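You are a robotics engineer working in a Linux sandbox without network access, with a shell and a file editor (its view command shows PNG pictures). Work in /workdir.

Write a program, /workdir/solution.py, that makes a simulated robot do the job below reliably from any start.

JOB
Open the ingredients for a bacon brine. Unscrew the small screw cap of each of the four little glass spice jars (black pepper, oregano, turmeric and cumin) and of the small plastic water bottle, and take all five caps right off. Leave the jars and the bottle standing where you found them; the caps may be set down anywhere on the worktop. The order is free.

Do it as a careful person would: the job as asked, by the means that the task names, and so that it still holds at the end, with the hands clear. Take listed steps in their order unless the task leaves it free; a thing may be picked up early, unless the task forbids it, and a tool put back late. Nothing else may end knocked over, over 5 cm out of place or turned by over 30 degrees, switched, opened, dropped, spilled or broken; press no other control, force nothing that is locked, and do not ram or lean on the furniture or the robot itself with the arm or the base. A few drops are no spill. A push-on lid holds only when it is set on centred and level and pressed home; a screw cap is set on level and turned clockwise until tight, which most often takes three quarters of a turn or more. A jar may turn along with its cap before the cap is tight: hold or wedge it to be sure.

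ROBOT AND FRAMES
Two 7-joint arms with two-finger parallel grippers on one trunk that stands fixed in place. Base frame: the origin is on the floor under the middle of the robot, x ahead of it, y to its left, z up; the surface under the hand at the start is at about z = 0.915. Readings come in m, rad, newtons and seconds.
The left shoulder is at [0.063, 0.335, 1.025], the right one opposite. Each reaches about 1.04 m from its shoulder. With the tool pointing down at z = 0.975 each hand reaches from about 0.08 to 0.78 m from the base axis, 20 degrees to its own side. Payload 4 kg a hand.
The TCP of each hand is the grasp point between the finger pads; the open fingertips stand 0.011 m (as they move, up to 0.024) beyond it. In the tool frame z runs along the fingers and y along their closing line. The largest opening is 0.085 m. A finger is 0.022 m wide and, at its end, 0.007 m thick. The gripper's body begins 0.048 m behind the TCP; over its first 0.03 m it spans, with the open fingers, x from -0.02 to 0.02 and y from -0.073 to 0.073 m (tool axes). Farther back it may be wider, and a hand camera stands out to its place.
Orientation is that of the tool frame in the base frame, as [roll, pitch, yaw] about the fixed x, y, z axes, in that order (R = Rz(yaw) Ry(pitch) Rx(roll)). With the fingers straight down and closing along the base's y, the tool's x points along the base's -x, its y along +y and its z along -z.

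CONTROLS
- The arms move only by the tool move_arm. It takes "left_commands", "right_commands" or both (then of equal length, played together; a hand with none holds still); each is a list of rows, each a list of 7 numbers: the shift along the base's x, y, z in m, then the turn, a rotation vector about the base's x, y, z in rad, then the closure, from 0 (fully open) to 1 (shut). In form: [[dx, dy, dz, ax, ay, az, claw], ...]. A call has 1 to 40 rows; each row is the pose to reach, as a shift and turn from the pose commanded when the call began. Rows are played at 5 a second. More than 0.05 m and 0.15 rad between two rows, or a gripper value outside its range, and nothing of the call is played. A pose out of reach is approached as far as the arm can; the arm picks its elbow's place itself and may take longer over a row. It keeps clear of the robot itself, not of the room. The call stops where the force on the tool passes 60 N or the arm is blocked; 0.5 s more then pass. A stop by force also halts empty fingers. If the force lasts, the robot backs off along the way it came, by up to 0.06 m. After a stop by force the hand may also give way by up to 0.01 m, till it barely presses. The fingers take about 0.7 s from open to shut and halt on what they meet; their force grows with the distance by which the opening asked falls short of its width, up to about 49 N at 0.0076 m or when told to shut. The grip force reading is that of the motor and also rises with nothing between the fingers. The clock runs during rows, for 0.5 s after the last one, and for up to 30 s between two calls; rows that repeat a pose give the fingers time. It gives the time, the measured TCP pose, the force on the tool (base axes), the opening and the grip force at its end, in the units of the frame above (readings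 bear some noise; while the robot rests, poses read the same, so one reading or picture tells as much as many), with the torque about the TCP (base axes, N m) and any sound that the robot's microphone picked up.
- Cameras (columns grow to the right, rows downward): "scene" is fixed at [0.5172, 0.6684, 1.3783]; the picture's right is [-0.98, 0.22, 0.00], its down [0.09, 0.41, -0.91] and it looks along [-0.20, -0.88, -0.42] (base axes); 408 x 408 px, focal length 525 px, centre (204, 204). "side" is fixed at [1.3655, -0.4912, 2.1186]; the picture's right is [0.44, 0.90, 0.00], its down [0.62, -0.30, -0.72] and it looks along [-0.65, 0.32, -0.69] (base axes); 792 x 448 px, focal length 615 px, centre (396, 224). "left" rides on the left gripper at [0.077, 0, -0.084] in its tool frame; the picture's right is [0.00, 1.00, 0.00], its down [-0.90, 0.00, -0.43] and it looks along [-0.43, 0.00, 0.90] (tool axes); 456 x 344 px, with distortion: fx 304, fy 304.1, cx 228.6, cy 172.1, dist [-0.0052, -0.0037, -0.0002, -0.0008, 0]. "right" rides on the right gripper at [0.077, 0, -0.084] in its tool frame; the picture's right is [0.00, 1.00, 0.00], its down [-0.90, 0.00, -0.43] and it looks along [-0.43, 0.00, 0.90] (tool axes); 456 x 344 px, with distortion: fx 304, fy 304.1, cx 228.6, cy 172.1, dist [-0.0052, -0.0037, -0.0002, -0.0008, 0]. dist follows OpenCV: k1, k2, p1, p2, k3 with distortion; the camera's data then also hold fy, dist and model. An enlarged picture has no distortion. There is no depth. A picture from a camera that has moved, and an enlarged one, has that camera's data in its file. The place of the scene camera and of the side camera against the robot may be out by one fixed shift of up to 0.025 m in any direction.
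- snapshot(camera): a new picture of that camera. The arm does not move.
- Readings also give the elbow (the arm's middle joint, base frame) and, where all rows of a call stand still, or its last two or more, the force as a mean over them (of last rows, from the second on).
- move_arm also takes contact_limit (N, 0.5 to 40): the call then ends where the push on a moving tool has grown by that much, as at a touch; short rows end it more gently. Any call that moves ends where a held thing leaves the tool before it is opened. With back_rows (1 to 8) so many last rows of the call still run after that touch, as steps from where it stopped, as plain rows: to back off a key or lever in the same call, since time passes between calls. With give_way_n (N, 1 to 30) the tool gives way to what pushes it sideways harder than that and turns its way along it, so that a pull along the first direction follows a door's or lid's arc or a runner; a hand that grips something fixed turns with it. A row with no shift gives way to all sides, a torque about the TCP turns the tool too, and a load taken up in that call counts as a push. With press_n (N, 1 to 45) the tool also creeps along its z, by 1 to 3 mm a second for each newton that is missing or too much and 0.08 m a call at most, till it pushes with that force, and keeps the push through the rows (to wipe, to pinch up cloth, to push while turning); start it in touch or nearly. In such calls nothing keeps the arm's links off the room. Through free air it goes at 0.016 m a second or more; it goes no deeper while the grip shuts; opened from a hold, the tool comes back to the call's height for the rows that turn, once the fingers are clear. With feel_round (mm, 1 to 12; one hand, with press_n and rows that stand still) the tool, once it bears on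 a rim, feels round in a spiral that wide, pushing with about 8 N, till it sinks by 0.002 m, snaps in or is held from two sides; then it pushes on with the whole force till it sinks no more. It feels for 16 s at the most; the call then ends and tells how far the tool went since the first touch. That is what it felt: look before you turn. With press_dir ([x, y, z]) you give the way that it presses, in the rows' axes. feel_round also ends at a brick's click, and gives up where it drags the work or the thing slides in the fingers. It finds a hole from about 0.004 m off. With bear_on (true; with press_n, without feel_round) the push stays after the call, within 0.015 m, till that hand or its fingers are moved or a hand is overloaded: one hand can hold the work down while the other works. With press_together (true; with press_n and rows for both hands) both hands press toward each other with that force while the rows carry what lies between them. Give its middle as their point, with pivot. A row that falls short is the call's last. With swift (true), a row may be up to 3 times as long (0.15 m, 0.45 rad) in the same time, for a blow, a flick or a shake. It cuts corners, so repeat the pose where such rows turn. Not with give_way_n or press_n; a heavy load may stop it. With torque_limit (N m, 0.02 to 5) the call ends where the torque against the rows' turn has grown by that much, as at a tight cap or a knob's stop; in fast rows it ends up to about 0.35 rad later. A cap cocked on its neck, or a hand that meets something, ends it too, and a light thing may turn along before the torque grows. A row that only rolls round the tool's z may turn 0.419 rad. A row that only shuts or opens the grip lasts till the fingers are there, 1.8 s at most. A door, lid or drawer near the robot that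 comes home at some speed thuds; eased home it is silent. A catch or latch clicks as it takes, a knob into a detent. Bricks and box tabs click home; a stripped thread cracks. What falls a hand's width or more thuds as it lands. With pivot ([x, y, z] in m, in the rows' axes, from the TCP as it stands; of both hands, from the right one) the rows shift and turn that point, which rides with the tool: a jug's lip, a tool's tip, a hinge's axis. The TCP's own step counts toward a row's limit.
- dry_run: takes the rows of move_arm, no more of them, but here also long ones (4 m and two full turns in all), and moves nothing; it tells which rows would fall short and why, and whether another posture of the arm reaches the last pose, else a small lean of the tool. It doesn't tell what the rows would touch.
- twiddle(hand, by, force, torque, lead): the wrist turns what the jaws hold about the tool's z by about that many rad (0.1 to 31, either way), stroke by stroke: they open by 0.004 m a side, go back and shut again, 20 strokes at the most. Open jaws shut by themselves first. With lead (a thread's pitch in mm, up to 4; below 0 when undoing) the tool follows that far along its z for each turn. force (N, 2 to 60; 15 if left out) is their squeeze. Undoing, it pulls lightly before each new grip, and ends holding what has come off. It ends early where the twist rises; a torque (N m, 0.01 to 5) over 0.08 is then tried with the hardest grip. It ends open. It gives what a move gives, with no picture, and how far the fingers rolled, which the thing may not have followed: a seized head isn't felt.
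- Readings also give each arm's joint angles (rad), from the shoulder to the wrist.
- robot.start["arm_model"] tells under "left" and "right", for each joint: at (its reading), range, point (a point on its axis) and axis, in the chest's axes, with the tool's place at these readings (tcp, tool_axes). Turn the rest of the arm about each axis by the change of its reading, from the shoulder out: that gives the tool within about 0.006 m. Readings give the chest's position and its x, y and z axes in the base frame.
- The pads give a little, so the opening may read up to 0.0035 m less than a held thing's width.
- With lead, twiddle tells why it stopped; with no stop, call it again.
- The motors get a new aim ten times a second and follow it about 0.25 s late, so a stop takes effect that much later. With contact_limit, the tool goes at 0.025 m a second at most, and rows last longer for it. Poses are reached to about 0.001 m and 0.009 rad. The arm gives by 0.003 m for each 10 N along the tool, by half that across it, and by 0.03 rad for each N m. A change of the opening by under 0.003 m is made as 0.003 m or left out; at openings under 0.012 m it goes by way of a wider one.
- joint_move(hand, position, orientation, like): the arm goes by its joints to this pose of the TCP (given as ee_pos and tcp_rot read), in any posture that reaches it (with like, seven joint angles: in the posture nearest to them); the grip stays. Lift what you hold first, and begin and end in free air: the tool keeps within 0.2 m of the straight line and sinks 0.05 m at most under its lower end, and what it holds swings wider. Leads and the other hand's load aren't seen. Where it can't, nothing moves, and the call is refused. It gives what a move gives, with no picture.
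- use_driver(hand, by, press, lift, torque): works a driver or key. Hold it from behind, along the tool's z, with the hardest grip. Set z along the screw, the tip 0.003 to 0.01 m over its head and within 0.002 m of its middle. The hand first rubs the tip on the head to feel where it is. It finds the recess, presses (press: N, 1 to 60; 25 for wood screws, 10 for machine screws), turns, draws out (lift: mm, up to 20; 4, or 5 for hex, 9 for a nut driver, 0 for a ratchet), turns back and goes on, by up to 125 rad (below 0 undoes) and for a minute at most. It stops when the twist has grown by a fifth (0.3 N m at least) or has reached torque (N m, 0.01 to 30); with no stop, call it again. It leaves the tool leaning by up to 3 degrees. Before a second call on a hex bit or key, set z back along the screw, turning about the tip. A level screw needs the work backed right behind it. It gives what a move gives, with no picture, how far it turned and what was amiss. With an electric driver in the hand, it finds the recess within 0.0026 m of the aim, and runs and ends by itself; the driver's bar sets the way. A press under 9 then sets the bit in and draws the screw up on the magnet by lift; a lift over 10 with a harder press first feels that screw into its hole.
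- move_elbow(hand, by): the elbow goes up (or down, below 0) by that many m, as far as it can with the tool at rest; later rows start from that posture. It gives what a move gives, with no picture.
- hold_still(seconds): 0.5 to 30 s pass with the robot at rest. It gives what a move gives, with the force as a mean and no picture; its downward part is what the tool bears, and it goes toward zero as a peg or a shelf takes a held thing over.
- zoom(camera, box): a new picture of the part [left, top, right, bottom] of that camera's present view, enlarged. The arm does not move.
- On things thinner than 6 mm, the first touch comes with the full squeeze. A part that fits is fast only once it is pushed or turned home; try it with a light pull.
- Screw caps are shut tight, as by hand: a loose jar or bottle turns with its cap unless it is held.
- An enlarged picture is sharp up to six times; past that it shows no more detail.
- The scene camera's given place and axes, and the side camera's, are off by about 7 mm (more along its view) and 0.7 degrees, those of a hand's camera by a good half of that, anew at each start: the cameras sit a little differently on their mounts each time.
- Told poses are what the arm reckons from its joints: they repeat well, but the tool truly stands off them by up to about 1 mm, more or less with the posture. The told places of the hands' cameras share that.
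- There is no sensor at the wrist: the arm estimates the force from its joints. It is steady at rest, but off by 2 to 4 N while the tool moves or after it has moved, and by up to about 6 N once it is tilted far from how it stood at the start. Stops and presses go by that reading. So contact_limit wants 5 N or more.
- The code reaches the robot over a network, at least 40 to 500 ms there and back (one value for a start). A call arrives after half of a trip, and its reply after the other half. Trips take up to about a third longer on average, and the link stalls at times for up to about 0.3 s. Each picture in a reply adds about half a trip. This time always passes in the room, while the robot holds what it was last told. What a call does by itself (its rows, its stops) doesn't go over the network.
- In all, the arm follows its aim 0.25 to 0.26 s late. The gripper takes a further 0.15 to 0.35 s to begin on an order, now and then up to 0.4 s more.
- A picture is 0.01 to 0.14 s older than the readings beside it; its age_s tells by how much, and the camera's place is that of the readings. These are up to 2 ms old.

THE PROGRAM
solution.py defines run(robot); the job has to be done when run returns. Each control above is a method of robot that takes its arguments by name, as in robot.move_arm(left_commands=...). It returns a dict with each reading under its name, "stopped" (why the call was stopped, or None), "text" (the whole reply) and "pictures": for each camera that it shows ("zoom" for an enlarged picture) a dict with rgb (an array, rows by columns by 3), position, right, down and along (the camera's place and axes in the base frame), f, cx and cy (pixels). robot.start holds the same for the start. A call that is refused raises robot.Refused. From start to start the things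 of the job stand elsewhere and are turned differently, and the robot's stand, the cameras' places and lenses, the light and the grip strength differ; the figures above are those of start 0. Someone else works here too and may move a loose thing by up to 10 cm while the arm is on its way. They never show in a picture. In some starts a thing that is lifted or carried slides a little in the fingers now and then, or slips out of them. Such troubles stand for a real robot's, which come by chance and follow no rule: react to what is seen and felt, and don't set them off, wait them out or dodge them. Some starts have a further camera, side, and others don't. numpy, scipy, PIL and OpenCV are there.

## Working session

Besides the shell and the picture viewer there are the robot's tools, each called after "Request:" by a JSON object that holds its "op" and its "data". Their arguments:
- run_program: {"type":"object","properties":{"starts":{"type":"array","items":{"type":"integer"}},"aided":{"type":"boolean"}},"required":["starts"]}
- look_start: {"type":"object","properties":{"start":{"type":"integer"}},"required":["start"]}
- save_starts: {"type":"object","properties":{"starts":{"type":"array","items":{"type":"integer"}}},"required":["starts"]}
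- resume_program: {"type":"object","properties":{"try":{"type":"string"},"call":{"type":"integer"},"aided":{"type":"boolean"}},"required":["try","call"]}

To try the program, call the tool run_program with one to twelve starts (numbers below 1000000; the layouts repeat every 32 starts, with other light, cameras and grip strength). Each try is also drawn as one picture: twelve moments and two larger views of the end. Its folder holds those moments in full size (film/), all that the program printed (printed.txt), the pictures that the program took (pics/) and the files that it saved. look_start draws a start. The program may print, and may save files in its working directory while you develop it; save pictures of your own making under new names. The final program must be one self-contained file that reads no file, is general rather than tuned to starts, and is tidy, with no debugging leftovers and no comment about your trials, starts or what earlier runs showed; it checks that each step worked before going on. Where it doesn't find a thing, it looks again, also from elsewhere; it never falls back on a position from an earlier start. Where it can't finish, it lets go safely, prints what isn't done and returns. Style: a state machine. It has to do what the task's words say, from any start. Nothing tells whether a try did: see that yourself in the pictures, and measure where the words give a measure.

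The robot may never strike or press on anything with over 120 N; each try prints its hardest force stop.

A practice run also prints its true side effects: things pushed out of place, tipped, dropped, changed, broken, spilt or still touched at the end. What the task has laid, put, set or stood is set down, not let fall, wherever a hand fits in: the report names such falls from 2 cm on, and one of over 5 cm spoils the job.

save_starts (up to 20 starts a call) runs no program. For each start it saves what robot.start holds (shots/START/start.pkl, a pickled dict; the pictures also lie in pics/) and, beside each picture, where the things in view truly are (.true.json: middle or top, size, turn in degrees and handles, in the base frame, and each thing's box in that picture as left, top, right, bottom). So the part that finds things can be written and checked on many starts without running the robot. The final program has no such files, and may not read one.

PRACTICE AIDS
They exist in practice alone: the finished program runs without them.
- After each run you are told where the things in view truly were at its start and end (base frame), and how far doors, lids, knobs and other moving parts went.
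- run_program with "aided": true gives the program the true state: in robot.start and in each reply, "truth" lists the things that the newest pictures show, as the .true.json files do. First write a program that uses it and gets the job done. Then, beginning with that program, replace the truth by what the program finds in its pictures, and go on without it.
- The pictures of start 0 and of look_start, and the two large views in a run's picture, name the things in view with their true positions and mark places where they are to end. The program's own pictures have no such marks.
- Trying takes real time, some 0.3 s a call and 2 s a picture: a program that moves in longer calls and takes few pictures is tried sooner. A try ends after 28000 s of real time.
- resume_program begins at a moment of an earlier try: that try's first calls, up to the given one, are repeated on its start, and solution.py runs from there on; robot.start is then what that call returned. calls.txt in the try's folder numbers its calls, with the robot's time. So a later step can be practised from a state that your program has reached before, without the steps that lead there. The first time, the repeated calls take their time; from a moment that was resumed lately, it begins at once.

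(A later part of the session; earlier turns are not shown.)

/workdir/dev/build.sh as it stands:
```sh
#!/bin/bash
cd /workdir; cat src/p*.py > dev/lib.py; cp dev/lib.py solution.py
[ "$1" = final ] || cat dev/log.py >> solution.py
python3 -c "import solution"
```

```bash
cd /workdir; cat src/p3_see.py
```

```text
# ---------------------------------------------------------------- seeing

# Per cap colour: the range of hues in degrees, and the least chroma against the worktop's white.
CAP_COLOURS = {"orange": (8.0, 30.0, 0.22), "yellow": (39.5, 64.0, 0.26), "green": (104.0, 155.0, 0.07)}
WORK_AREA = np.array([[0.15, -0.62], [0.88, 0.62]])


class Shot:
    """A hand camera's picture, freed of distortion and balanced on the worktop's white."""

    def __init__(self, hand, picture, opening):
        self.hand, self.opening = hand, opening
        self.told_eye = np.array(picture["position"], float)
        self.told_axes = np.column_stack([picture["right"], picture["down"], picture["along"]])
        self.eye, self.axes = self.told_eye, self.told_axes
        self.lens = np.array([[picture["f"], 0, picture["cx"] - 0.5],
                              [0, picture.get("fy", picture["f"]), picture["cy"] - 0.5], [0, 0, 1.0]])
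        rgb = cv2.undistort(np.ascontiguousarray(picture["rgb"]), self.lens,
                            np.array(picture.get("dist", np.zeros(5)), float))
        rgb = cv2.GaussianBlur(rgb.astype(np.float32), (0, 0), 0.7)
        least, most = rgb.min(2), rgb.max(2)
        pale = (least >= 0.75 * np.percentile(least, 90)) & (most < 252)
        rgb /= np.maximum(np.median(rgb[pale], axis=0), 1.0) if pale.any() else 255.0
        self.hue, self.saturation, self.value = cv2.split(cv2.cvtColor(rgb, cv2.COLOR_RGB2HSV))

    def correct(self, error):
        """Allows for the camera's shift and turn on its mount, given in its own axes."""
        self.eye, self.axes = self.told_eye + self.told_axes @ error[:3], self.told_axes @ turn(error[3:])

    def project(self, points):
        seen = (points - self.eye) @ self.axes @ self.lens.T
        return seen[..., :2] / np.maximum(seen[..., 2:], 1e-4)

    def ray(self, pixel):
        return np.linalg.solve(self.lens, [*pixel, 1.0])

    def point_at(self, pixel, z):
        way = self.axes @ self.ray(pixel)
        return self.eye + way * (z - self.eye[2]) / min(way[2], -1e-3)

    def sample(self, image, pixels):
        """The image at the pixels; 0 outside it."""
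        return ndimage.map_coordinates(image, [pixels[..., 1], pixels[..., 0]], order=1, output=float)

    def unhidden(self):
        """1 where the picture shows the room rather than the hand's own fingers."""
        clear = np.zeros(self.hue.shape, np.uint8)
        clear[3:-3, 3:-3] = 1
        seen = (hand_shape(round(self.opening, 3))[:, :3] - CAMERA_PLACE) @ CAMERA_AXES
        seen = seen[seen[:, 2] > 0.03]
        for (column, row, _), depth in zip(seen @ self.lens.T / seen[:, 2:], seen[:, 2]):
            cv2.circle(clear, (int(column), int(row)), int(0.011 * self.lens[0, 0] / depth), 0, -1)
        return clear

    def tint(self, colour):
        """How strongly each pixel has a cap colour; above 1 it counts as that colour."""
        low, high, least = CAP_COLOURS[colour]
        in_range = np.clip(np.minimum(self.hue - low, high - self.hue) / 3.0 + 0.5, 0, 1)
        return in_range * (self.saturation > 0.2) * self.saturation * self.value / least


@dataclass(eq=False)
class Sighting:
    """One reading of a coloured patch as a cap of some kind, on its container or lying loose."""
    hand: str
    eye: np.ndarray
    axes: np.ndarray
    ray: np.ndarray
    kind: Kind
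    colour: str
    loose_cap: bool
    merit: float
    patch: object
    place: np.ndarray


def cap_height(kind, loose_cap):
    """The z of a cap's middle."""
    return TABLE_Z + (kind.cap_top + kind.cap_foot) / 2 - loose_cap * kind.cap_foot


def cap_outline(shot, kind, middle):
    """Evenly spaced pixels round a cap's silhouette, and the outward normals there."""
    ring = np.array([heading(angle) for angle in np.arange(32) * np.pi / 16])
    radius, half = kind.cap_width / 2, (kind.cap_top - kind.cap_foot) / 2
    points = np.vstack([ring * (radius - inset) + middle + z * UP
                        for inset, z in ((0.0, -half), (0.0, half - 0.002), (0.002, half))])
    hull = cv2.convexHull(shot.project(points).astype(np.float32))[:, 0]
    hull = np.vstack([hull, hull[:1]])
    length = np.append(0, np.cumsum(np.linalg.norm(np.diff(hull, axis=0), axis=1)))
    marks = np.linspace(0, length[-1], 48, endpoint=False)
    outline = np.column_stack([np.interp(marks, length, hull[:, 0]), np.interp(marks, length, hull[:, 1])])
    normals = (np.roll(outline, -1, axis=0) - np.roll(outline, 1, axis=0)) @ [[0, -1], [1, 0]]
    normals *= np.sign((normals * (outline - outline.mean(0))).sum())
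    return outline, normals / np.maximum(np.linalg.norm(normals, axis=1, keepdims=True), 1e-9)


def inside(outline):
    middle = outline.mean(0)
    return np.vstack([middle + (outline - middle) * share for share in (0.25, 0.5, 0.75)])


def fit_cap(shot, tint, kind, z, pixel):
    """Fits a cap's silhouette at height z to the edges round a pixel: its pixel and merit, or None."""
    for scope in (0.45, 0.3, 0.2, 0.2):
        outline, normals = cap_outline(shot, kind, shot.point_at(pixel, z))
        size = np.linalg.norm(outline - outline.mean(0), axis=1).mean()
        steps = np.arange(-scope * size - 4, scope * size + 4.1, 0.5)
        profile = shot.sample(tint, outline[:, None] + steps[:, None] * normals[:, None])
        fall = profile[:, 3:-7] - profile[:, 7:-3]
        fall *= (profile[:, :-10] > 0.8) & (profile[:, 10:] < 0.55 * profile[:, :-10])
        offsets, weights = steps[5:-5][fall.argmax(1)], (fall.max(1) > 0.3).astype(float)
        found, design = weights > 0, np.column_stack([normals, np.ones(len(normals))])
        if found.mean() < 0.45:
            return None
        tolerance = 0.9 + 0.03 * size
        for _ in range(6):
            shift = np.linalg.solve((design.T * weights) @ design + 0.01 * np.eye(3), (design.T * weights) @ offsets)
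            misses = offsets - design @ shift
            weights = found / (1 + (misses / tolerance) ** 2) ** 2
        pixel = pixel + shift[:2]
    support = np.mean(found & (np.abs(misses) < tolerance))
    filled = np.mean(shot.sample(tint, inside(outline)) > 0.7)
    oversize = abs(shift[2]) / (0.5 + 0.04 * size)
    if support < 0.55 or filled < 0.8 or oversize > 2.0:
        return None
    return pixel, support * filled - 0.1 * oversize ** 2


def sight_caps(shot):
    """Every way in which the coloured patches of a picture can be read as caps."""
    sightings = []
    for colour in CAP_COLOURS:
        tint = shot.tint(colour)
        mask = cv2.morphologyEx((tint > 1).astype(np.uint8), cv2.MORPH_CLOSE, np.ones((3, 3), np.uint8))
        depth = cv2.distanceTransform(ndimage.binary_fill_holes(mask).astype(np.uint8), cv2.DIST_L2, 5)
        for _ in range(12):
            row, column = np.unravel_index(depth.argmax(), depth.shape)
            radius, pixel, patch = float(depth[row, column]), np.array([column, row], float), object()
            if radius < 4:
                break
            cv2.circle(depth, (int(column), int(row)), int(1.3 * radius) + 1, 0, -1)
            for kind, loose_cap in product(KINDS, (False, True)):
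                z = cap_height(kind, loose_cap)
                middle = shot.point_at(pixel, z)
                expected = shot.lens[0, 0] * kind.cap_width / 2 / max((middle - shot.eye) @ shot.axes[:, 2], 0.03)
                in_area = np.all((WORK_AREA[0] < middle[:2]) & (middle[:2] < WORK_AREA[1]))
                fit = in_area and 0.55 < radius / expected < 1.4 and fit_cap(shot, tint, kind, z, pixel)
                if fit:
                    place = shot.point_at(fit[0], z) + (TABLE_Z - z) * UP
                    sightings.append(Sighting(shot.hand, shot.told_eye, shot.told_axes, shot.ray(fit[0]),
                                              kind, colour, loose_cap, fit[1], patch, place))
    return sightings


def matching(sightings, thing, tolerance):
    """The sightings that may be of a thing (or of the thing that another sighting shows)."""
    return [seen for seen in sightings
            if (seen.kind, seen.colour, seen.loose_cap) == (thing.kind, thing.colour, thing.loose_cap)
            and np.linalg.norm(seen.place - thing.place) < tolerance]


def gather(sightings, tolerance):
    """Groups sightings into things: only the right reading of a cap falls on one place from all sides."""
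    things = []
    while sightings:
        groups = [list({id(seen.eye): seen for seen in matching(sightings, seed, tolerance)}.values())
                  for seed in sightings]
        group = max(groups, key=lambda members: sum(seen.merit for seen in members))
        if len(group) < 2 or sum(seen.merit for seen in group) < 1.2:
            break
        first, used = group[0], {seen.patch for seen in group}
        thing = Thing(first.kind, first.colour, np.median([seen.place for seen in group], axis=0), first.loose_cap,
                      track=group)
        if all(np.linalg.norm(thing.place - other.place) > 0.025 for other in things):
            things.append(thing)
        sightings = [seen for seen in sightings if seen.patch not in used]
    return things


class Calibration:
    """Finds how the hand cameras sit on their mounts from caps that were seen from several sides."""
    SPREAD = np.array([0.004] * 3 + [0.007] * 3)

    def __init__(self):
        self.errors = {hand: np.zeros(6) for hand in HANDS}
        self.tracks = []

    def refine(self, things):
        """Updates the cameras' errors, and with them the places of the things that have sightings."""
        things = [thing for thing in things if thing.track]
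        self.tracks += [thing.track for thing in things if not any(thing.track is known for known in self.tracks)]
        sightings = [seen for track in self.tracks for seen in track]
        if not sightings:
            return
        owner = np.repeat(np.arange(len(self.tracks)), [len(track) for track in self.tracks])
        hand, eye, axes, ray, z = (np.array(column) for column in zip(*[
            (HANDS.index(seen.hand), seen.eye, seen.axes, seen.ray, cap_height(seen.kind, seen.loose_cap))
            for seen in sightings]))

        def locate(scaled):
            error = (scaled.reshape(2, 6) * self.SPREAD)[hand]
            start = eye + (axes @ error[:, :3, None])[..., 0]
            way = (axes @ turn(error[:, 3:]) @ ray[..., None])[..., 0]
            travel = way * ((z - start[:, 2]) / way[:, 2])[:, None]
            places, weight = (start + travel)[:, :2], 1 / (0.0022 * np.linalg.norm(travel, axis=1))
            means = np.column_stack([np.bincount(owner, weight ** 2 * axis) for axis in places.T])
            means /= np.bincount(owner, weight ** 2)[:, None]
            return means, np.append((places - means[owner]) * weight[:, None], scaled)

        guess = np.concatenate([self.errors[name] / self.SPREAD for name in HANDS])
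        best = least_squares(lambda scaled: locate(scaled)[1], guess, loss="soft_l1", f_scale=1.5).x
        self.errors = dict(zip(HANDS, best.reshape(2, 6) * self.SPREAD))
        for track, mean in zip(self.tracks, locate(best)[0]):
            for thing in things:
                if thing.track is track:
                    thing.place = np.append(mean, TABLE_Z)


class Worktop:
    """A map of the bare, white worktop. What else lies beyond its front edge is low clutter."""
    CLUTTER_HEIGHT = 0.09
    CELL = 0.005
    CORNER = np.array([0.0, -0.8])
    SHAPE = (220, 320)

    def __init__(self, shots):
        cells = np.moveaxis(np.indices(self.SHAPE), 0, -1) * self.CELL + self.CORNER
        points = np.dstack([cells, np.full(self.SHAPE, TABLE_Z)])
        views, white = np.zeros(self.SHAPE), np.zeros(self.SHAPE)
        for shot in shots:
            pixels, clear = shot.project(points), shot.unhidden()
            views += shot.sample(clear, pixels)
            white += shot.sample(clear * ((shot.value > 0.42) & (shot.saturation < 0.2)), pixels)
        covered = np.pad(white <= 0.4 * views, 8, constant_values=True)
        labels, _ = ndimage.label(~ndimage.binary_opening(covered, np.ones((16, 16)), border_value=1)[8:-8, 8:-8])
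        bare = labels == np.bincount(labels[labels > 0], minlength=2).argmax() if labels.any() else labels > 0
        front = np.median(bare.argmax(0)[bare.any(0)]) if bare.any() else 0
        clutter = ~bare & (np.arange(self.SHAPE[0]) > front + 6)[:, None]
        bare[:int(front)] = False
        self.rim_distance = ndimage.distance_transform_edt(bare) * self.CELL
        self.clutter_distance = (ndimage.distance_transform_edt(~clutter) - 0.5) * self.CELL

    def look_up(self, table, points):
        index = np.clip(np.round((points[:, :2] - self.CORNER) / self.CELL).astype(int), 0, np.array(self.SHAPE) - 1)
        return table[index[:, 0], index[:, 1]]

    def to_rim(self, points):
        return self.look_up(self.rim_distance, points)

    def to_clutter(self, points):
        return self.look_up(self.clutter_distance, points)
```

```bash
cd /workdir; cat src/p4_plan.py src/p5_plan2.py
```

```text
# ---------------------------------------------------------------- planning

ROLL_STEP = np.radians(10)
ROLLS = ROLL_STEP * np.arange(36)
LEANS = (0.0, -0.22, 0.22, -0.44, 0.44, -0.66, 0.66)
CRUISE_Z = 1.21
STANDOFF = 0.022
LOOK_RISE = 0.04
CARRY_RISE = 0.032
HOLD_SLACK = 0.02
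CAP_SLACK = 0.012
LEAST_GAP = 0.006
FAIR_SCORE = 2.3
GOOD_SCORE = 3.2


@dataclass
class Plan:
    """How one container is opened: who holds it and from where, and how the other hand turns the cap."""
    thing: Thing
    holder: str
    grip: Grip
    approach: float
    branch: int
    lean: float
    stroke: tuple
    score: float

    @property
    def turner(self):
        return OTHER[self.holder]

    @property
    def key(self):
        return self.thing.name, self.holder, self.approach

    def hold_poses(self):
        return hold_poses(self.thing, self.grip, self.approach)

    def cap_pose(self, roll, rise=0.0):
        return cap_pose(self.thing.kind, self.thing.place, roll, self.lean, rise)


def hold_opening(kind):
    return min(kind.width + HOLD_SLACK, FULL_OPEN)


def hold_poses(thing, grip, approach):
    """The holder's way: cruising, just above the container, beside it and round it."""
    ahead = heading(approach)
    tool = frame(ahead * np.cos(grip.tilt) - UP * np.sin(grip.tilt), -UP if grip.camera_below else UP)
    around = thing.place - grip.setback * ahead + grip.height * UP
    beside = around - STANDOFF * ahead
    above = beside + (thing.kind.cap_top + 0.04 - grip.height) * UP
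    cruising = beside + (max(CRUISE_Z, above[2] + 0.03) - beside[2]) * UP
    return [(point, tool) for point in (cruising, above, beside, around)]


def cap_pose(kind, place, roll, lean, rise=0.0):
    """The turning hand on a cap, with its fingertips just short of the cap's lower edge."""
    tool = facing_down(roll, lean)
    return place + (kind.cap_foot + 0.0015 + rise) * UP - fingertip(kind.cap_width) * tool[:, 2], tool


@lru_cache(maxsize=None)
def hand_to_hand(kind, grip, lean):
    """The gap between the two hands for each roll, counted from the holder's approach."""
    thing = Thing(kind, "", np.zeros(3))
    holder = Solid(hand_body(hold_poses(thing, grip, 0.0)[-1], kind.width))
    half = [holder.gap(hand_body(cap_pose(kind, thing.place, roll, lean), kind.cap_width + CAP_SLACK))
            for roll in ROLLS[:len(ROLLS) // 2 + 1]]
    return np.array(half + half[-2:0:-1])


def roll_gaps(arm, room, kind, place, lean):
    """The turning hand's gap to the room for each roll; below 0 where the arm can't take it."""
    poses = [cap_pose(kind, place, roll, lean, rise) for rise in (0.0, LOOK_RISE) for roll in ROLLS]
    joints, spare = arm.inverse(poses)
    usable = ((spare[:, 0] > 0) & (np.abs(joints[:, 0, 6]) < 2.4)).reshape(2, -1).all(0)
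    return np.array([room.gap(hand_body(pose, kind.cap_width + CAP_SLACK)) if good else -1.0
                     for pose, good in zip(poses, usable)])


def best_stroke(gaps):
    """The worth of the best run of neighbouring rolls, and its first and last roll."""
    best, least = (-np.inf, None), gaps
    for steps in range(1, 11):
        least = np.minimum(least, np.roll(gaps, -steps))
        first = int(least.argmax())
        worth = min(least[first], 0.016) / 0.016 + 0.8 * np.sqrt(steps / 10)
        if steps >= 3 and least[first] >= LEAST_GAP and worth > best[0]:
            best = worth, (ROLLS[first], ROLLS[first] + steps * ROLL_STEP)
    return best


def holds(arm, room, thing):
    """The ways in which an arm can hold a container: grip, index of the approach, wrist branch and worth."""
    ways = list(product(thing.kind.grips, range(len(ROLLS))))
    joints, spare = arm.inverse([pose for grip, index in ways for pose in hold_poses(thing, grip, ROLLS[index])])
    joints, spare = joints.reshape(len(ways), -1, 2, 7), spare.reshape(len(ways), -1, 2).min(1)
    spare[np.abs(np.diff(joints, axis=1)).max(axis=(1, 3)) > 1.0] = -1.0
    found = []
    for (grip, index), postures, left in zip(ways, joints, spare):
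        branch = int(left.argmax())
        if left[branch] > 0:
            gap = min(room.gap(arm_body(arm, posture, hold_opening(thing.kind))) for posture in postures[2:, branch])
            if gap >= LEAST_GAP:
                found.append((grip, index, branch, 1.5 * min(gap, 0.025) / 0.025 + 2.0 * min(left[branch], 0.35)))
    return found


def arms_fit(arms, room, plan):
    """Whether the turning arm clears the holding arm and the room all through its stroke."""
    kind, holder, turner = plan.thing.kind, arms[plan.holder], arms[plan.turner]
    holding = Solid(arm_body(holder, holder.inverse(plan.hold_poses()[-1:])[0][0, plan.branch], kind.width))
    poses = [plan.cap_pose(roll, rise) for roll in np.linspace(*plan.stroke, 3) for rise in (0.0, 0.02, LOOK_RISE)]
    bodies = (arm_body(turner, posture, kind.cap_width + CAP_SLACK) for posture in turner.inverse(poses)[0][:, 0])
    return all(min(room.gap(body), holding.gap(body)) >= LEAST_GAP - 0.001 for body in bodies)


def plan_openings(arms, worktop, things, thing):
    """Yields the ways to open a container where it stands, the best first."""
    room = Room(worktop, [other for other in things if other is not thing])
    plans = []
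    for holder in HANDS:
        ways = holds(arms[holder], room, thing)
        for lean in LEANS if ways else ():
            gaps = roll_gaps(arms[OTHER[holder]], room, thing.kind, thing.place, lean)
            for grip, index, branch, hold_worth in ways if gaps.max() > 0 else ():
                worth, stroke = best_stroke(np.minimum(gaps, np.roll(hand_to_hand(thing.kind, grip, lean), index)))
                if stroke:
                    score = hold_worth + worth - 1.2 * abs(lean)
                    plans.append(Plan(thing, holder, grip, ROLLS[index], branch, lean, stroke, score))
    plans.sort(key=lambda plan: -plan.score)
    return (plan for plan in plans if arms_fit(arms, room, plan))


def spots_round(place, distances, count):
    return [place + distance * heading(angle) for distance in distances
            for angle in np.arange(count) * 2 * np.pi / count]


def plan_carry(arms, worktop, things, thing, goal):
    """The hand, roll and lean with which to shift a container by its top; None if there are none."""
    room = Room(worktop, [other for other in things if other is not thing])
    track = np.linspace(thing.place, goal, 8)
    if room.gap(np.column_stack([track[1:] + 0.05 * UP, np.full(7, thing.kind.width / 2)])) < LEAST_GAP:
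        return None
    options = []
    for hand, lean in product(HANDS, LEANS):
        gaps = np.min([roll_gaps(arms[hand], room, thing.kind, place, lean) for place in track[[0, 3, 7]]], axis=0)
        gaps = np.minimum(gaps, np.minimum(np.roll(gaps, 1), np.roll(gaps, -1)) + 0.02)
        if gaps.max() >= LEAST_GAP:
            options.append((min(gaps.max(), 0.02) / 0.02 - abs(lean), hand, ROLLS[gaps.argmax()], lean))
    return max(options)[1:] if options else None


def plan_work_place(arms, worktop, things, thing):
    """A near place where a hemmed-in container can be opened well; None if there is none."""
    others = [other for other in things if other is not thing]
    room, found = Room(worktop, others), []
    for distance in (0.03, 0.055, 0.08, 0.12):
        spots = [spot for spot in spots_round(thing.place, [distance], 12)
                 if worktop.to_rim(spot[None])[0] > thing.kind.width / 2 + 0.02]
        spots.sort(key=lambda spot: -room.gap(np.array([[*(spot + 0.1 * UP), 0.0]])))
        for spot in spots[:6]:
            plan = next(plan_openings(arms, worktop, others, Thing(thing.kind, thing.colour, spot)), None)
            if plan and plan_carry(arms, worktop, things, thing, spot):
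                found.append((plan.score - 8.0 * distance, len(found), spot))
                if plan.score >= GOOD_SCORE:
                    return spot
    return max(found)[2] if found else None


def cruise_over(arm, pose):
    """A pose over the given one and over all containers, leant toward the shoulder as far as reach asks."""
    point = pose[0] + max(CRUISE_Z - pose[0][2], 0.02) * UP
    hinge = unit(np.cross(UP, arm.points[1] - point))
    options = [(point, turn(hinge * lean) @ pose[1]) for lean in (0.0, 0.12, 0.24, 0.36, 0.5, 0.65)]
    return max(options, key=lambda option: min(path_room(arm, blend(pose, option, 4)), 0.12))


def path_room(arm, poses):
    """The least room to the joint limits along poses with the wrist bent down; below 0 if the joints jump."""
    joints, spare = arm.inverse(poses)
    return spare[:, 0].min() if np.abs(np.diff(joints[:, 0], axis=0)).max() < 1.0 else -1.0


def plan_set_down(arms, worktop, things, plan, roll, holding):
    """The turner's way from the lifted cap to a free spot, as poses, and that spot; None if there is none."""
    kind, arm, place = plan.thing.kind, arms[plan.turner], plan.thing.place
    room = Room(worktop, things)
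    beside = Room(worktop, [other for other in things if other is not plan.thing])
    leaving = Solid(np.vstack([hand_body(pose, hold_opening(kind)) for pose in plan.hold_poses()[1:3]]))
    shut = [other.place for other in things if not (other.opened or other.loose_cap or other is plan.thing)]
    options = []
    for spot in spots_round(place, (0.075, 0.10, 0.13, 0.16, 0.2, 0.25), 18):
        ball = np.array([[*(spot + 0.03 * UP), kind.cap_width / 2]])
        if worktop.to_rim(spot[None])[0] > 0.055 and min(room.gap(ball), leaving.gap(ball)) > 0.015:
            nearest = min([np.linalg.norm(spot - other) for other in shut], default=1.0)
            worth = 10.0 * min(nearest, 0.2) - 6.0 * np.linalg.norm(spot - place)
            options += [(worth - 0.25 * abs(swing), spot, roll + swing)
                        for swing in (0.0, 0.4, -0.4, 0.8, -0.8, 1.3, -1.3)]
    options.sort(key=lambda option: -option[0])
    lifted = plan.cap_pose(roll, CARRY_RISE)
    for margin in (0.014, LEAST_GAP):
        for _, spot, end_roll in options:
            down = cap_pose(kind, spot - kind.cap_foot * UP, end_roll, plan.lean)
            over = cap_pose(kind, spot, end_roll, plan.lean, CARRY_RISE)
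            opened = hand_body(down, kind.cap_width + CAP_SLACK)
            if min(room.gap(opened[opened[:, 2] > TABLE_Z + 0.008]), holding.gap(opened)) < margin:
                continue
            across, sinking = blend(lifted, over, 6), blend(over, down, 4)
            if path_room(arm, [lifted] + across + sinking) <= 0:
                continue
            bodies = [arm_body(arm, posture, kind.cap_width + CAP_SLACK)
                      for posture in arm.inverse(across + sinking[:-1])[0][:, 0]]
            if min(min(beside.gap(body), holding.gap(body)) for body in bodies) >= margin:
                return [over, down], spot
    return None


def view_pose(eye, target, picture_down):
    """The tool pose that puts the hand's camera at eye, looking at target."""
    camera = frame(target - eye, picture_down) @ turn(-UP * np.pi / 2)
    tool = camera @ CAMERA_AXES.T
    return eye - tool @ CAMERA_PLACE, tool


def in_sight(eye, target, solids, room):
    """Whether nothing stands between eye and a cap at target."""
    way = target - eye
    ray = np.linspace(eye, target - 0.03 * unit(way), 24)
    ray = np.column_stack([ray, np.linspace(0.0, 0.016, len(ray))])
    return all(body.gap(ray) > 0 for body in [*solids, room])


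def plan_views(arm, posture, target, solids, room):
    """Yields postures from which a hand sees target past the solids, those near the given posture first."""
    poses = []
    for distance, climb, bearing, spin in product((0.3, 0.38), (0.85, 1.05, 1.25), ROLLS[::3], ROLLS[::9]):
        eye = target + distance * (np.cos(climb) * heading(bearing) + np.sin(climb) * UP)
        pose = view_pose(eye, target, heading(bearing + spin))
        if pose[0][2] >= CRUISE_Z:
            poses.append(pose)
    joints, spare = arm.inverse(poses)
    for index in np.argsort(np.linalg.norm(joints[:, 0] - posture, axis=1)):
        if spare[index, 0] > 0.05:
            body, pose = arm_body(arm, joints[index, 0], FULL_OPEN), poses[index]
            if (min(solid.gap(body) for solid in [*solids, room]) > 0.04
                    and in_sight(pose[0] + pose[1] @ CAMERA_PLACE, target, solids, room)):
                yield joints[index, 0]


def rest_posture(arm, hand):
    """A posture high on the arm's own side, out of the other arm's way."""
    tool = frame(np.array([0.75, -0.1 * SIDE[hand], -0.65]), UP)
    return arm.inverse([(np.array([0.42, 0.42 * SIDE[hand], 1.36]), tool)])[0][0, 0]


def plan_route(arm, start, goal, rest, opening, obstacles):
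    """Postures through which an arm's joints can go from start to goal; None if no way tried is clear."""
    def gap(posture):
        body = arm_body(arm, posture, opening)
        return min(obstacle.gap(body) for obstacle in obstacles)

    margin = min(0.03, gap(start) - 0.003, gap(goal) - 0.003)
    raised = np.array([0.0, -0.3, 0.0, -0.1, 0.0, 0.0, 0.0])
    middle = (start + goal) / 2
    for via in ([], [middle + raised], [start + raised, goal + raised], [(middle + rest) / 2], [rest],
                [start + raised, rest, goal + raised]):
        stops = [start, *via, goal]
        legs = [np.linspace(a, b, int(np.abs(b - a).max() / 0.12) + 2) for a, b in zip(stops, stops[1:])]
        if all(gap(posture) >= margin for leg in legs for posture in leg):
            return [posture for leg in legs for posture in split_leg(arm, leg)]
    return None


def split_leg(arm, leg):
    """The ends of pieces of a leg, each so short that the tool keeps near its straight line."""
    points = arm.forward(leg)[0]
    stray = np.linalg.norm(points - np.linspace(points[0], points[-1], len(leg)), axis=1).max()
    sag = min(points[0, 2], points[-1, 2]) - points[:, 2].min()
    if len(leg) < 4 or (stray < 0.08 and sag < 0.02):
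        return [leg[-1]]
    return split_leg(arm, leg[:len(leg) // 2 + 1]) + split_leg(arm, leg[len(leg) // 2:])
```

```bash
cd /workdir; cat src/p6_drive.py src/p7_job.py
```

```text
# ---------------------------------------------------------------- moving

class Setback(Exception):
    """A step didn't work out."""


class Driver:
    """Moves the arms and keeps the newest readings."""

    def __init__(self, robot):
        self.robot, self.now = robot, robot.start
        self.arms = {hand: Arm(robot.start, hand) for hand in HANDS}
        self.claw = {hand: 0.0 for hand in HANDS}
        self.aim = {hand: self.pose(hand) for hand in HANDS}

    def pose(self, hand):
        return np.array(self.now[f"{hand}_ee_pos"]), Rotation.from_euler("xyz", self.now[f"{hand}_tcp_rot"]).as_matrix()

    def joints(self, hand):
        return np.array(self.now[f"{hand}_joint angles"])

    def opening(self, hand):
        return float(np.clip(self.now[f"{hand}_gripper_width"], 0.0, FULL_OPEN))

    def solid(self, hand):
        return Solid(arm_body(self.arms[hand], self.joints(hand), self.opening(hand)))

    def rows(self, hand, start, poses, step):
        rows, last = [], start
        for pose in poses:
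            angle = Rotation.from_matrix(pose[1] @ last[1].T).magnitude()
            count = int(np.ceil(max(np.linalg.norm(pose[0] - last[0]) / step, angle / 0.14, 1)))
            rows += [[*(point - start[0]).tolist(), *Rotation.from_matrix(tool @ start[1].T).as_rotvec().tolist(),
                      self.claw[hand]] for point, tool in blend(last, pose, count)]
            last = pose
        return rows

    def can_follow(self, hand, poses):
        rows = self.rows(hand, self.pose(hand), poses, 0.045)[:40]
        return not any("fall short" in key for key in self.robot.dry_run(**{f"{hand}_commands": rows}))

    def follow(self, hand, poses, step=0.035, loaded=False, **limits):
        """Moves through poses and tells whether it got to the end.

        A hand under load stands a little off its aim, so its rows count from the aim, not from the reading.
        """
        start = self.aim[hand] if loaded else self.pose(hand)
        rows = self.rows(hand, start, poses, step)
        if len(rows) > 40:
            poses = poses if len(poses) > 1 else blend(start, poses[0], 2)
            return all(self.follow(hand, part, step, loaded, **limits)
                       for part in (poses[:len(poses) // 2], poses[len(poses) // 2:]))
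        self.now = self.robot.move_arm(**{f"{hand}_commands": rows}, **limits)
        short = any("out of reach" in key for key in self.now)
        self.aim[hand] = self.pose(hand) if self.now["stopped"] or short else poses[-1]
        point, tool = self.pose(hand)
        return (not self.now["stopped"] and np.linalg.norm(point - poses[-1][0]) < (0.008 if loaded else 0.003)
                and Rotation.from_matrix(tool @ poses[-1][1].T).magnitude() < 0.06)

    def move(self, hand, poses, step=0.035, loaded=False, **limits):
        if not self.follow(hand, poses, step, loaded, **limits):
            raise Setback(f"the {hand} hand didn't get where it was sent ({self.now['stopped'] or 'out of reach'})")

    def creep(self, hand, pose, loaded=False):
        """Moves slowly and stops at a touch. A stop that doesn't recur was only the force estimate's drift."""
        for _ in range(3):
            before = self.pose(hand)[0]
            if self.follow(hand, [pose], 0.005, loaded, contact_limit=8.0):
                return True
            if np.linalg.norm(self.pose(hand)[0] - before) < 0.004:
                break
        return np.linalg.norm(self.pose(hand)[0] - pose[0]) < 0.0015

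    def travel(self, hand, postures):
        """Goes by the joints through postures."""
        for posture in postures:
            point, tool = (part[0] for part in self.arms[hand].forward(posture)[:2])
            self.now = self.robot.joint_move(hand=hand, position=point.tolist(), like=posture.tolist(),
                                             orientation=Rotation.from_matrix(tool).as_euler("xyz").tolist())
            self.aim[hand] = self.pose(hand)
            if self.now["stopped"] or np.linalg.norm(self.aim[hand][0] - point) > 0.01:
                raise Setback(f"the {hand} arm was held up ({self.now['stopped']})")

    def set_opening(self, hand, opening):
        """Opens or shuts the fingers; 0 grips with full force."""
        self.claw[hand] = float(np.clip(1 - opening / FULL_OPEN, 0, 1))
        for _ in range(3):
            self.now = self.robot.move_arm(**{f"{hand}_commands": [[0.0] * 6 + [self.claw[hand]]]})
            if abs(self.opening(hand) - opening) < 0.004 or (opening == 0 and self.now[f"{hand}_gripper_force"] > 15):
                return
        raise Setback(f"the {hand} fingers didn't follow")

    def holds(self, hand, width, tolerance=0.005):
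        return abs(self.opening(hand) - width) < tolerance and self.now[f"{hand}_gripper_force"] > 10

    def picture(self, hand):
        self.now = self.robot.hold_still(seconds=0.5)
        return self.robot.snapshot(camera=hand)["pictures"][hand]


# ---------------------------------------------------------------- the job

# Views for the left hand, mirrored for the right one: the eye, its target and the picture's down.
SURVEY_VIEWS = (((0.35, 0.19, 1.42), (0.52, 0.28, 0.95), (0.0, 1.0, 0.0)),
                ((0.43, 0.34, 1.49), (0.52, 0.33, 0.95), (-1.0, 0.0, 0.0)),
                ((0.36, 0.30, 1.42), (0.52, 0.08, 0.95), (-0.3, -1.0, 0.0)))
SEARCH_VIEWS = (((0.52, 0.22, 1.42), (0.56, 0.02, 0.95), (-1.0, -0.6, 0.0)),
                ((0.54, 0.36, 1.43), (0.64, 0.38, 0.95), (-1.0, 0.0, 0.0)),
                ((0.33, 0.40, 1.45), (0.38, 0.36, 0.95), (-1.0, 0.5, 0.0)))
FREEING_TURN = 5.2
MOST_TURN = 20.0
THREAD_RISE = 0.004
TEST_PULL = 0.005
MOST_ATTEMPTS = 5


class Job:
    """The state machine. Each state is a method that returns the next state, or None at the end."""

    def __init__(self, robot):
        self.robot, self.driver = robot, Driver(robot)
        self.arms = self.driver.arms
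        self.calibration = Calibration()
        self.worktop = Worktop([])
        self.things, self.barred = [], set()
        self.thing = self.plan = self.roll = None
        self.way_out = {hand: None for hand in HANDS}
        self.surveys = self.setbacks = 0
        self.checked = False

    def run(self):
        state = self.survey
        while state:
            try:
                state = state()
            except (Setback, self.robot.Refused) as trouble:
                print(f"{state.__name__}: {trouble}")
                self.setbacks += 1
                state = self.finish if self.setbacks > 25 or state == self.recover else self.recover

    # -- states

    def survey(self):
        """Finds all caps and the bare worktop, from more sides if some are missing."""
        shots = []
        for views in (SURVEY_VIEWS, SEARCH_VIEWS):
            shots += self.look_round(views)
            found = self.find_things(shots)
            if len(self.merged(found)) >= 2 * sum(thing.opened for thing in self.things) + self.still_shut():
                break
        self.things = self.merged(found)
        if not self.surveys:
            self.worktop = Worktop(shots)
        self.surveys += 1
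        self.checked = True
        return self.choose

    def choose(self):
        """Picks the next container, the most crowded first, and plans how to open it."""
        for thing in self.containers():
            if thing.home is not None and thing.attempts < MOST_ATTEMPTS + 3 and (
                    thing.opened or thing.attempts >= MOST_ATTEMPTS):
                self.thing = thing
                return self.put_back
        waiting = [thing for thing in self.containers() if not thing.opened and thing.attempts < MOST_ATTEMPTS]
        if not waiting:
            return self.finish if self.checked else self.survey
        self.thing = min(waiting, key=lambda thing: (thing.home is None, thing.attempts, self.elbow_room(thing)))
        self.plan = next((plan for plan in plan_openings(self.arms, self.worktop, self.things, self.thing)
                          if plan.key not in self.barred), None)
        if self.plan and (self.plan.score >= FAIR_SCORE or self.thing.home is not None):
            return self.approach
        return self.make_room

    def make_room(self):
        """Shifts a hemmed-in container a little, to where both hands get at it."""
        thing = self.thing
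        spot = plan_work_place(self.arms, self.worktop, self.things, thing)
        if spot is None:
            if self.plan:
                return self.approach
            thing.attempts += 1
            raise Setback(f"no way found to get at the {thing}")
        self.shift(thing, spot)
        return self.choose

    def put_back(self):
        """Returns a shifted container to where it stood."""
        self.thing.attempts += 1
        self.shift(self.thing, self.thing.home)
        self.thing.home = None
        return self.choose

    def approach(self):
        """Brings the holder down beside the container while the other hand watches that nothing has moved."""
        plan, driver = self.plan, self.driver
        holder, kind = plan.holder, plan.thing.kind
        plan.thing.attempts += 1
        self.checked = False
        postures = self.arms[holder].inverse(plan.hold_poses())[0][:, plan.branch]
        self.watch_from(plan.turner, plan.thing, [Solid(arm_body(self.arms[holder], posture, hold_opening(kind)))
                                                  for posture in postures[:3]])
        self.barred.add(plan.key)
        driver.set_opening(holder, hold_opening(kind))
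        self.go(holder, postures[0])
        if not driver.can_follow(holder, plan.hold_poses()[1:]):
            raise Setback("the holder can't get down to the container")
        self.barred.remove(plan.key)
        self.confirm(plan.turner)
        self.way_out[holder] = hold_opening(kind), plan.hold_poses()[:1]
        driver.move(holder, plan.hold_poses()[1:2])
        self.confirm(plan.turner)
        if not driver.creep(holder, plan.hold_poses()[2]):
            raise Setback("the holder met something on its way down")
        self.confirm(plan.turner)
        return self.hold

    def hold(self):
        plan, driver = self.plan, self.driver
        poses = plan.hold_poses()
        self.way_out[plan.holder] = hold_opening(plan.thing.kind), poses[2::-1]
        driver.move(plan.holder, poses[3:], 0.008)
        driver.set_opening(plan.holder, 0.0)
        if not driver.holds(plan.holder, plan.thing.kind.width - 0.002):
            raise Setback("the container isn't between the holder's fingers")
        return self.centre

    def centre(self):
        """Sets the turner's open fingers round the cap, after a look from both ends of its stroke."""
        plan, driver = self.plan, self.driver
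        self.barred.add(plan.key)
        self.come_over(plan.turner, plan.thing, plan.cap_pose(plan.stroke[1], LOOK_RISE))
        self.look_closely(plan.turner, plan.thing, True)
        driver.move(plan.turner, self.arc(plan.stroke[1], plan.stroke[0], LOOK_RISE, LOOK_RISE))
        self.look_closely(plan.turner, plan.thing, False)
        self.roll = plan.stroke[0]
        driver.move(plan.turner, [plan.cap_pose(self.roll, 0.024)])
        if not driver.creep(plan.turner, plan.cap_pose(self.roll)):
            raise Setback("the turner met something on its way down")
        driver.move(plan.turner, [plan.cap_pose(self.roll)])
        return self.unscrew

    def unscrew(self):
        """Turns the cap anticlockwise, stroke by stroke, until a light pull lifts it."""
        plan, driver = self.plan, self.driver
        hand, kind, (first, last) = plan.turner, plan.thing.kind, plan.stroke
        turned = rise = 0.0
        while turned < MOST_TURN:
            driver.set_opening(hand, 0.0)
            if not (driver.holds(hand, kind.cap_width) and driver.holds(plan.holder, kind.width - 0.002)):
                raise Setback("a hand has lost its grip")
            turned += last - first
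            start_rise, rise = rise, THREAD_RISE * min(1.0, turned / (1.5 * np.pi))
            driver.move(hand, self.arc(first, last, start_rise, rise), loaded=True)
            self.roll = last
            if turned >= FREEING_TURN and self.comes_off(rise):
                return self.set_down
            driver.set_opening(hand, kind.cap_width + CAP_SLACK)
            driver.move(hand, self.arc(last, first, rise, rise), loaded=True)
            self.roll = first
        raise Setback("the cap doesn't come off")

    def set_down(self):
        """Lifts the cap clear and sets it down on a bare spot."""
        plan, driver = self.plan, self.driver
        hand, thing = plan.turner, plan.thing
        way = plan_set_down(self.arms, self.worktop, self.things, plan, self.roll, driver.solid(plan.holder))
        if way is None:
            raise Setback("no spot for the cap")
        (over, down), spot = way
        thing.opened, thing.track = True, []
        lifted = plan.cap_pose(self.roll, CARRY_RISE)
        self.carry(hand, thing.kind.cap_width, [lifted], 0.008)
        self.carry(hand, thing.kind.cap_width, [over], 0.025)
        self.way_out[hand] = thing.kind.cap_width + CAP_SLACK, [over, cruise_over(self.arms[hand], over)]
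        self.carry(hand, thing.kind.cap_width, [(down[0] + 0.016 * UP, down[1])], 0.02)
        driver.creep(hand, (down[0] - 0.003 * UP, down[1]), loaded=True)
        if driver.pose(hand)[0][2] > down[0][2] + 0.015:
            raise Setback("the cap didn't get down to the worktop")
        cap = Thing(thing.kind, thing.colour, spot, loose_cap=True)
        self.things.append(cap)
        driver.set_opening(hand, thing.kind.cap_width + CAP_SLACK)
        driver.move(hand, [over], 0.02)
        self.look_closely(hand, cap, True)
        self.withdraw(hand)
        return self.let_go

    def let_go(self):
        self.withdraw(self.plan.holder)
        print(f"opened the {self.thing}")
        return self.choose

    def recover(self):
        """Takes both hands out the way they came, the upper one first, to look afresh."""
        for hand in sorted(HANDS, key=lambda name: -self.driver.pose(name)[0][2]):
            self.withdraw(hand)
        return self.survey

    def finish(self):
        """Leaves the hands clear and tells what isn't done."""
        for hand in sorted(HANDS, key=lambda name: -self.driver.pose(name)[0][2]):
            try:
                self.withdraw(hand)
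            except (Setback, self.robot.Refused) as trouble:
                print(f"the {hand} hand isn't clear: {trouble}")
        undone = [f"the {thing} is still shut" for thing in self.containers() if not thing.opened]
        undone += [f"the {thing} isn't back in its place" for thing in self.containers() if thing.home is not None]
        for kind in KINDS:
            missing = kind.count - sum(thing.kind is kind for thing in self.containers())
            undone += [f"{missing} x {kind.name} not found"] * (missing > 0)
        unseen = sum(thing.opened for thing in self.things) - sum(thing.loose_cap for thing in self.things)
        undone += [f"{unseen} of the caps taken off not seen on the worktop"] * (unseen > 0)
        print("Not done: " + "; ".join(undone) if undone else "All five caps are off and lie on the worktop.")

    # -- what is known

    def containers(self):
        return [thing for thing in self.things if not thing.loose_cap]

    def still_shut(self):
        return sum(kind.count for kind in KINDS) - sum(thing.opened for thing in self.things)

    def elbow_room(self, thing):
        return min([np.linalg.norm(thing.place - other.place) for other in self.containers() if other is not thing],
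                   default=1.0)

    def room(self, without=None):
        return Room(self.worktop, [thing for thing in self.things if thing is not without])

    def merged(self, found):
        """The things just found, with what is known about them, and the containers that stand open."""
        things = list(found)
        for known in self.containers():
            alike = [thing for thing in matching(found, known, 0.025 if known.opened else 0.15)]
            if alike:
                same = min(alike, key=lambda thing: np.linalg.norm(thing.place - known.place))
                same.attempts, same.home, same.name = known.attempts, known.home, known.name
            elif known.opened:
                things.append(known)
        return things

    # -- looking

    def shoot(self, hand):
        shot = Shot(hand, self.driver.picture(hand), self.driver.opening(hand))
        shot.correct(self.calibration.errors[hand])
        return shot

    def look_round(self, views):
        shots = []
        for hand in HANDS:
            self.driver.set_opening(hand, FULL_OPEN)
            mirror = np.array([1.0, SIDE[hand], 1.0])
            postures = self.arms[hand].inverse([view_pose(*(np.array(view) * mirror)) for view in views])[0][:, 0]
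            away = np.linalg.norm(postures[[0, -1]] - self.driver.joints(hand), axis=1)
            for posture in postures if away[0] < away[1] else postures[::-1]:
                self.go(hand, posture)
                shots.append(self.shoot(hand))
            self.go(hand, rest_posture(self.arms[hand], hand))
        return shots

    def find_things(self, shots):
        """The caps in some pictures; a first, rough round serves to calibrate the cameras."""
        if not self.calibration.tracks:
            self.calibration.refine(gather([seen for shot in shots for seen in sight_caps(shot)], 0.028))
            self.calibration.tracks = []
        for shot in shots:
            shot.correct(self.calibration.errors[shot.hand])
        found = gather([seen for shot in shots for seen in sight_caps(shot)], 0.009)
        self.calibration.refine(found)
        return found

    def confirm(self, hand):
        """Checks that the caps in a hand's view are where they were, and that there are no others."""
        shot = self.shoot(hand)
        sightings, clear, solids = sight_caps(shot), shot.unhidden(), [self.driver.solid(OTHER[hand])]
        explained = set()
        for thing in self.things:
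            middle = thing.place + (cap_height(thing.kind, thing.loose_cap) - TABLE_Z) * UP
            pixels = inside(cap_outline(shot, thing.kind, middle)[0])
            explained.update(seen.patch for seen in matching(sightings, thing, 0.012))
            if thing.opened or shot.sample(clear, pixels).min() < 1:
                continue
            if in_sight(shot.eye, middle, solids, self.room(thing)):
                near = matching(sightings, thing, 0.006)
                thing.track += [seen for seen in near[:1] if seen.merit > 0.7]
                if not near and np.mean(shot.sample(shot.tint(thing.colour), pixels) > 0.7) < 0.75:
                    raise Setback(f"the {thing} has moved")
        if any(seen.patch not in explained and seen.merit > 0.8 for seen in sightings):
            raise Setback("something has been moved")
        self.calibration.refine(self.things)

    def look_closely(self, hand, thing, afresh):
        """Measures where the cap under a hand is; afresh, earlier sightings no longer count."""
        for _ in range(2):
            near = matching(sight_caps(self.shoot(hand)), thing, 0.012)
            if near:
                if afresh:
                    thing.track = []
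                thing.track.append(max(near, key=lambda seen: seen.merit))
                self.calibration.refine(self.things)
                return
        raise Setback(f"the cap of the {thing} isn't under the hand")

    # -- steps shared by the states

    def go(self, hand, posture):
        """Takes an arm through free air to a posture; if the other arm is in the way, it gives way first."""
        for _ in range(2):
            route = self.route(hand, posture)
            if route:
                return self.driver.travel(hand, route)
            other = OTHER[hand]
            aside = self.way_out[other] is None and self.route(other, rest_posture(self.arms[other], other))
            if not aside:
                break
            self.driver.travel(other, aside)
        raise Setback(f"no clear way for the {hand} arm")

    def route(self, hand, posture):
        driver, arm = self.driver, self.arms[hand]
        obstacles = [self.room(), driver.solid(OTHER[hand])]
        return plan_route(arm, driver.joints(hand), posture, rest_posture(arm, hand), driver.opening(hand), obstacles)

    def watch_from(self, hand, thing, solids):
        """Takes a hand to where it sees a container's cap past the solids."""
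        target = thing.place + (cap_height(thing.kind, False) - TABLE_Z) * UP
        posture = next(plan_views(self.arms[hand], self.driver.joints(hand), target, solids, self.room(thing)), None)
        if posture is None:
            raise Setback(f"no place to watch the {thing} from")
        self.driver.set_opening(hand, FULL_OPEN)
        self.go(hand, posture)

    def come_over(self, hand, thing, pose):
        """Takes a hand, opened for the cap, to a pose over a container."""
        cruising, opening = cruise_over(self.arms[hand], pose), thing.kind.cap_width + CAP_SLACK + 0.004
        self.driver.set_opening(hand, opening)
        self.go(hand, self.arms[hand].inverse([cruising])[0][0, 0])
        self.way_out[hand] = opening, [None, cruising]
        self.driver.move(hand, [pose])

    def arc(self, start, end, start_rise, end_rise):
        """The turner's poses on a turn about the cap's upright axis."""
        shares = np.linspace(0, 1, int(np.ceil(abs(end - start) / 0.139)) + 1)[1:]
        return [self.plan.cap_pose(start + (end - start) * share, start_rise + (end_rise - start_rise) * share)
                for share in shares]

    def comes_off(self, rise):
        """Pulls lightly: a free cap follows all the way, one on its thread holds the hand back."""
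        driver, hand = self.driver, self.plan.turner
        before = driver.pose(hand)[0][2]
        driver.follow(hand, [self.plan.cap_pose(self.roll, rise + TEST_PULL)] * 2, 0.003, loaded=True)
        if driver.pose(hand)[0][2] - before > 0.65 * TEST_PULL and driver.holds(hand, self.plan.thing.kind.cap_width):
            return True
        driver.move(hand, [self.plan.cap_pose(self.roll, rise)], 0.003, loaded=True)
        return False

    def carry(self, hand, width, poses, step):
        arrived = self.driver.follow(hand, poses, step, loaded=True)
        if not self.driver.holds(hand, width, 0.008):
            raise Setback(f"the load has slipped out of the {hand} hand")
        if not arrived:
            self.driver.move(hand, poses[-1:], step)

    def shift(self, thing, goal):
        """Takes a container by its top and moves it, just clear of the worktop."""
        driver, kind = self.driver, thing.kind
        way = plan_carry(self.arms, self.worktop, self.things, thing, goal)
        if way is None:
            raise Setback(f"no way to shift the {thing}")
        hand, roll, lean = way
        self.checked = False
        self.go(OTHER[hand], rest_posture(self.arms[OTHER[hand]], OTHER[hand]))
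        self.come_over(hand, thing, cap_pose(kind, thing.place, roll, lean, LOOK_RISE))
        if not thing.opened:
            self.look_closely(hand, thing, False)
        driver.move(hand, [cap_pose(kind, thing.place, roll, lean, 0.024)])
        if not driver.creep(hand, cap_pose(kind, thing.place, roll, lean)):
            raise Setback("the hand met something on its way down")
        driver.set_opening(hand, 0.0)
        width = driver.opening(hand)
        if not driver.holds(hand, kind.cap_width - 0.003, 0.007):
            raise Setback("the container isn't between the fingers")
        start, offset = thing.place, driver.pose(hand)[0] - thing.place
        thing.home, thing.track = start if thing.home is None else thing.home, []
        try:
            self.carry(hand, width, [cap_pose(kind, place, roll, lean, 0.003) for place in (start, goal)], 0.005)
            driver.follow(hand, [cap_pose(kind, goal, roll, lean)], 0.002, loaded=True)
        finally:
            thing.place = np.append((driver.pose(hand)[0] - offset)[:2], TABLE_Z)
            over = cap_pose(kind, thing.place, roll, lean, LOOK_RISE)
            self.way_out[hand] = self.way_out[hand][0], [over, cruise_over(self.arms[hand], over)]
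        self.withdraw(hand)

    def withdraw(self, hand):
        """Opens a hand that is down among the things and takes it out; None in its way out means straight up."""
        if self.way_out[hand] is None:
            return
        opening, poses = self.way_out[hand]
        self.driver.set_opening(hand, opening)
        point, tool = self.driver.pose(hand)
        self.driver.follow(hand, [pose or (point + 0.03 * UP, tool) for pose in poses], 0.02)
        if self.driver.pose(hand)[0][2] < poses[-1][0][2] - 0.03:
            raise Setback(f"the {hand} hand can't get clear")
        self.way_out[hand] = None


def run(robot):
    Job(robot).run()
```

```bash
cd /workdir; dev/build.sh; ls runs
```

```text
003_start0
004_start0
005_start0
```

Request:
{"op": "run_program", "data": {"starts": [0], "aided": true}}

```text
start 0: the program ran to its end; ended at 1030 s after 471 calls; force stops 0; side effects: none; picture: runs/006_start0/film.png
truly, at the start (base frame, m): spice jar middle [0.572, 0.018, 0.965], turned 99.0 degrees; spice jar middle [0.553, 0.199, 0.965], turned 115.0 degrees; spice jar middle [0.413, 0.073, 0.965], turned 102.0 degrees; spice jar middle [0.584, -0.138, 0.965], turned 63.0 degrees; water bottle middle [0.359, -0.216, 1.021], turned 74.0 degrees; lid middle [0.359, -0.216, 1.125], turned 74.0 degrees; lid middle [0.413, 0.073, 1.009], turned 102.0 degrees; lid middle [0.553, 0.199, 1.009], turned 115.0 degrees; lid middle [0.584, -0.138, 1.009], turned 63.0 degrees; lid middle [0.572, 0.018, 1.009], turned 99.0 degrees
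truly, at the end (base frame, m): spice jar middle [0.572, 0.018, 0.965], turned 99.0 degrees; spice jar middle [0.553, 0.199, 0.965], turned 116.0 degrees; spice jar middle [0.412, 0.073, 0.965], turned 102.0 degrees; spice jar middle [0.584, -0.137, 0.965], turned 64.0 degrees; water bottle middle [0.359, -0.216, 1.021], turned 75.0 degrees; lid middle [0.438, -0.354, 0.921], turned 15.0 degrees
-0.0091])}
> choose t=973 call 449
   plan spice jar with the orange cap at [0.57, 0.02] left Grip(tilt=0.3, camera_below=False, height=0.042, setback=0.003) az 20 b1 lean 0.00 stroke [340. 420.] score 3.48
> approach t=973 call 449
approach: no place to watch the spice jar with the orange cap at [0.57, 0.02] from
> recover t=973 call 449
> survey t=973 call 449
    #450 977s move_ l n1 [0.4204, 0.42, 1.3605] F [0.0, 1.5, -3.6] Mz -0.11 w 0.0853 0.1 q [-0.75, -0.26, 0.01, 1.41, -0.64, 1.41, 0.8] 
    #451 980s joint l n0 [0.3849, 0.2417, 1.3246] F [0.5, -0.2, -0.7] Mz 0.01 w 0.0853 0.1 q [0.01, -0.11, -0.01, 1.14, -0.26, 1.75, 1.5] 
    #454 986s joint l n0 [0.4151, 0.3377, 1.3771] F [0.4, 1.0, -3.3] Mz -0.04 w 0.0853 0.0 q [-0.09, -0.17, -0.0, 1.09, -0.06, 1.61, 0.05] 
    #457 993s joint l n0 [0.379, 0.227, 1.3344] F [1.6, 0.1, -2.1] Mz 0.05 w 0.0853 0.0 q [0.42, -0.12, -0.07, 1.12, 0.22, 1.74, -1.72] 
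    #460 1003s joint l n0 [0.4203, 0.4196, 1.36] F [1.4, 0.8, -3.4] Mz -0.05 w 0.0853 0.0 q [-0.73, -0.26, 0.02, 1.4, -0.63, 1.41, 0.78] 
    #461 1004s move_ r n1 [0.42, -0.42, 1.3603] F [-0.2, -0.1, -0.7] Mz 0.27 w 0.0853 0.0 q [-0.73, -0.26, 0.02, 1.41, -0.64, 1.41, 0.8] 
    #462 1006s joint r n0 [0.384, -0.2415, 1.3245] F [-0.1, -0.4, 0.3] Mz 0.19 w 0.0853 0.0 q [-0.03, -0.11, -0.04, 1.14, -0.27, 1.75, 1.5] 
    #465 1013s joint r n0 [0.4152, -0.3382, 1.3767] F [-0.6, -1.7, -1.1] Mz 0.35 w 0.0853 0.1 q [-0.11, -0.17, -0.02, 1.08, -0.07, 1.62, 0.06] 
    #468 1020s joint r n0 [0.3789, -0.2268, 1.3345] F [-1.0, -1.6, -0.3] Mz 0.3 w 0.0853 0.0 q [0.48, -0.12, -0.04, 1.12, 0.23, 1.74, -1.74] 
    #471 1030s joint r n0 [0.42, -0.4195, 1.3601] F [-1.2, -1.2, -1.3] Mz 0.35 w 0.0853 0.1 q [-0.73, -0.27, 0.02, 1.41, -0.63, 1.4, 0.79] 
   found spice jar yellow [0.6288 0.2668] loose  4
   found spice jar yellow [ 0.6075 -0.2637] loose  4
   found spice jar orange [0.5716 0.0184]   4
   found water bottle yellow [ 0.4374 -0.3541] loose  3
   found spice jar green [ 0.3622 -0.0127] loose  3
   found spice jar yellow [0.5522 0.2016]  open 0
   found water bottle yellow [ 0.3579 -0.2152]  open 0
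   found spice jar green [0.4124 0.0734]  open 0
   found spice jar yellow [ 0.5841 -0.1365]  open 0
   cal {'left': array([ 0.0001,  0.0009,  0.0043,  0.0007, -0.0044,  0.0019]), 'right': array([-0.001 ,  0.0037,  0.003 ,  0.0078,  0.0059, -0.0091])}
> choose t=1030 call 471
> finish t=1030 call 471
Not done: the spice jar with the orange cap at [0.57, 0.02] is still shut
```

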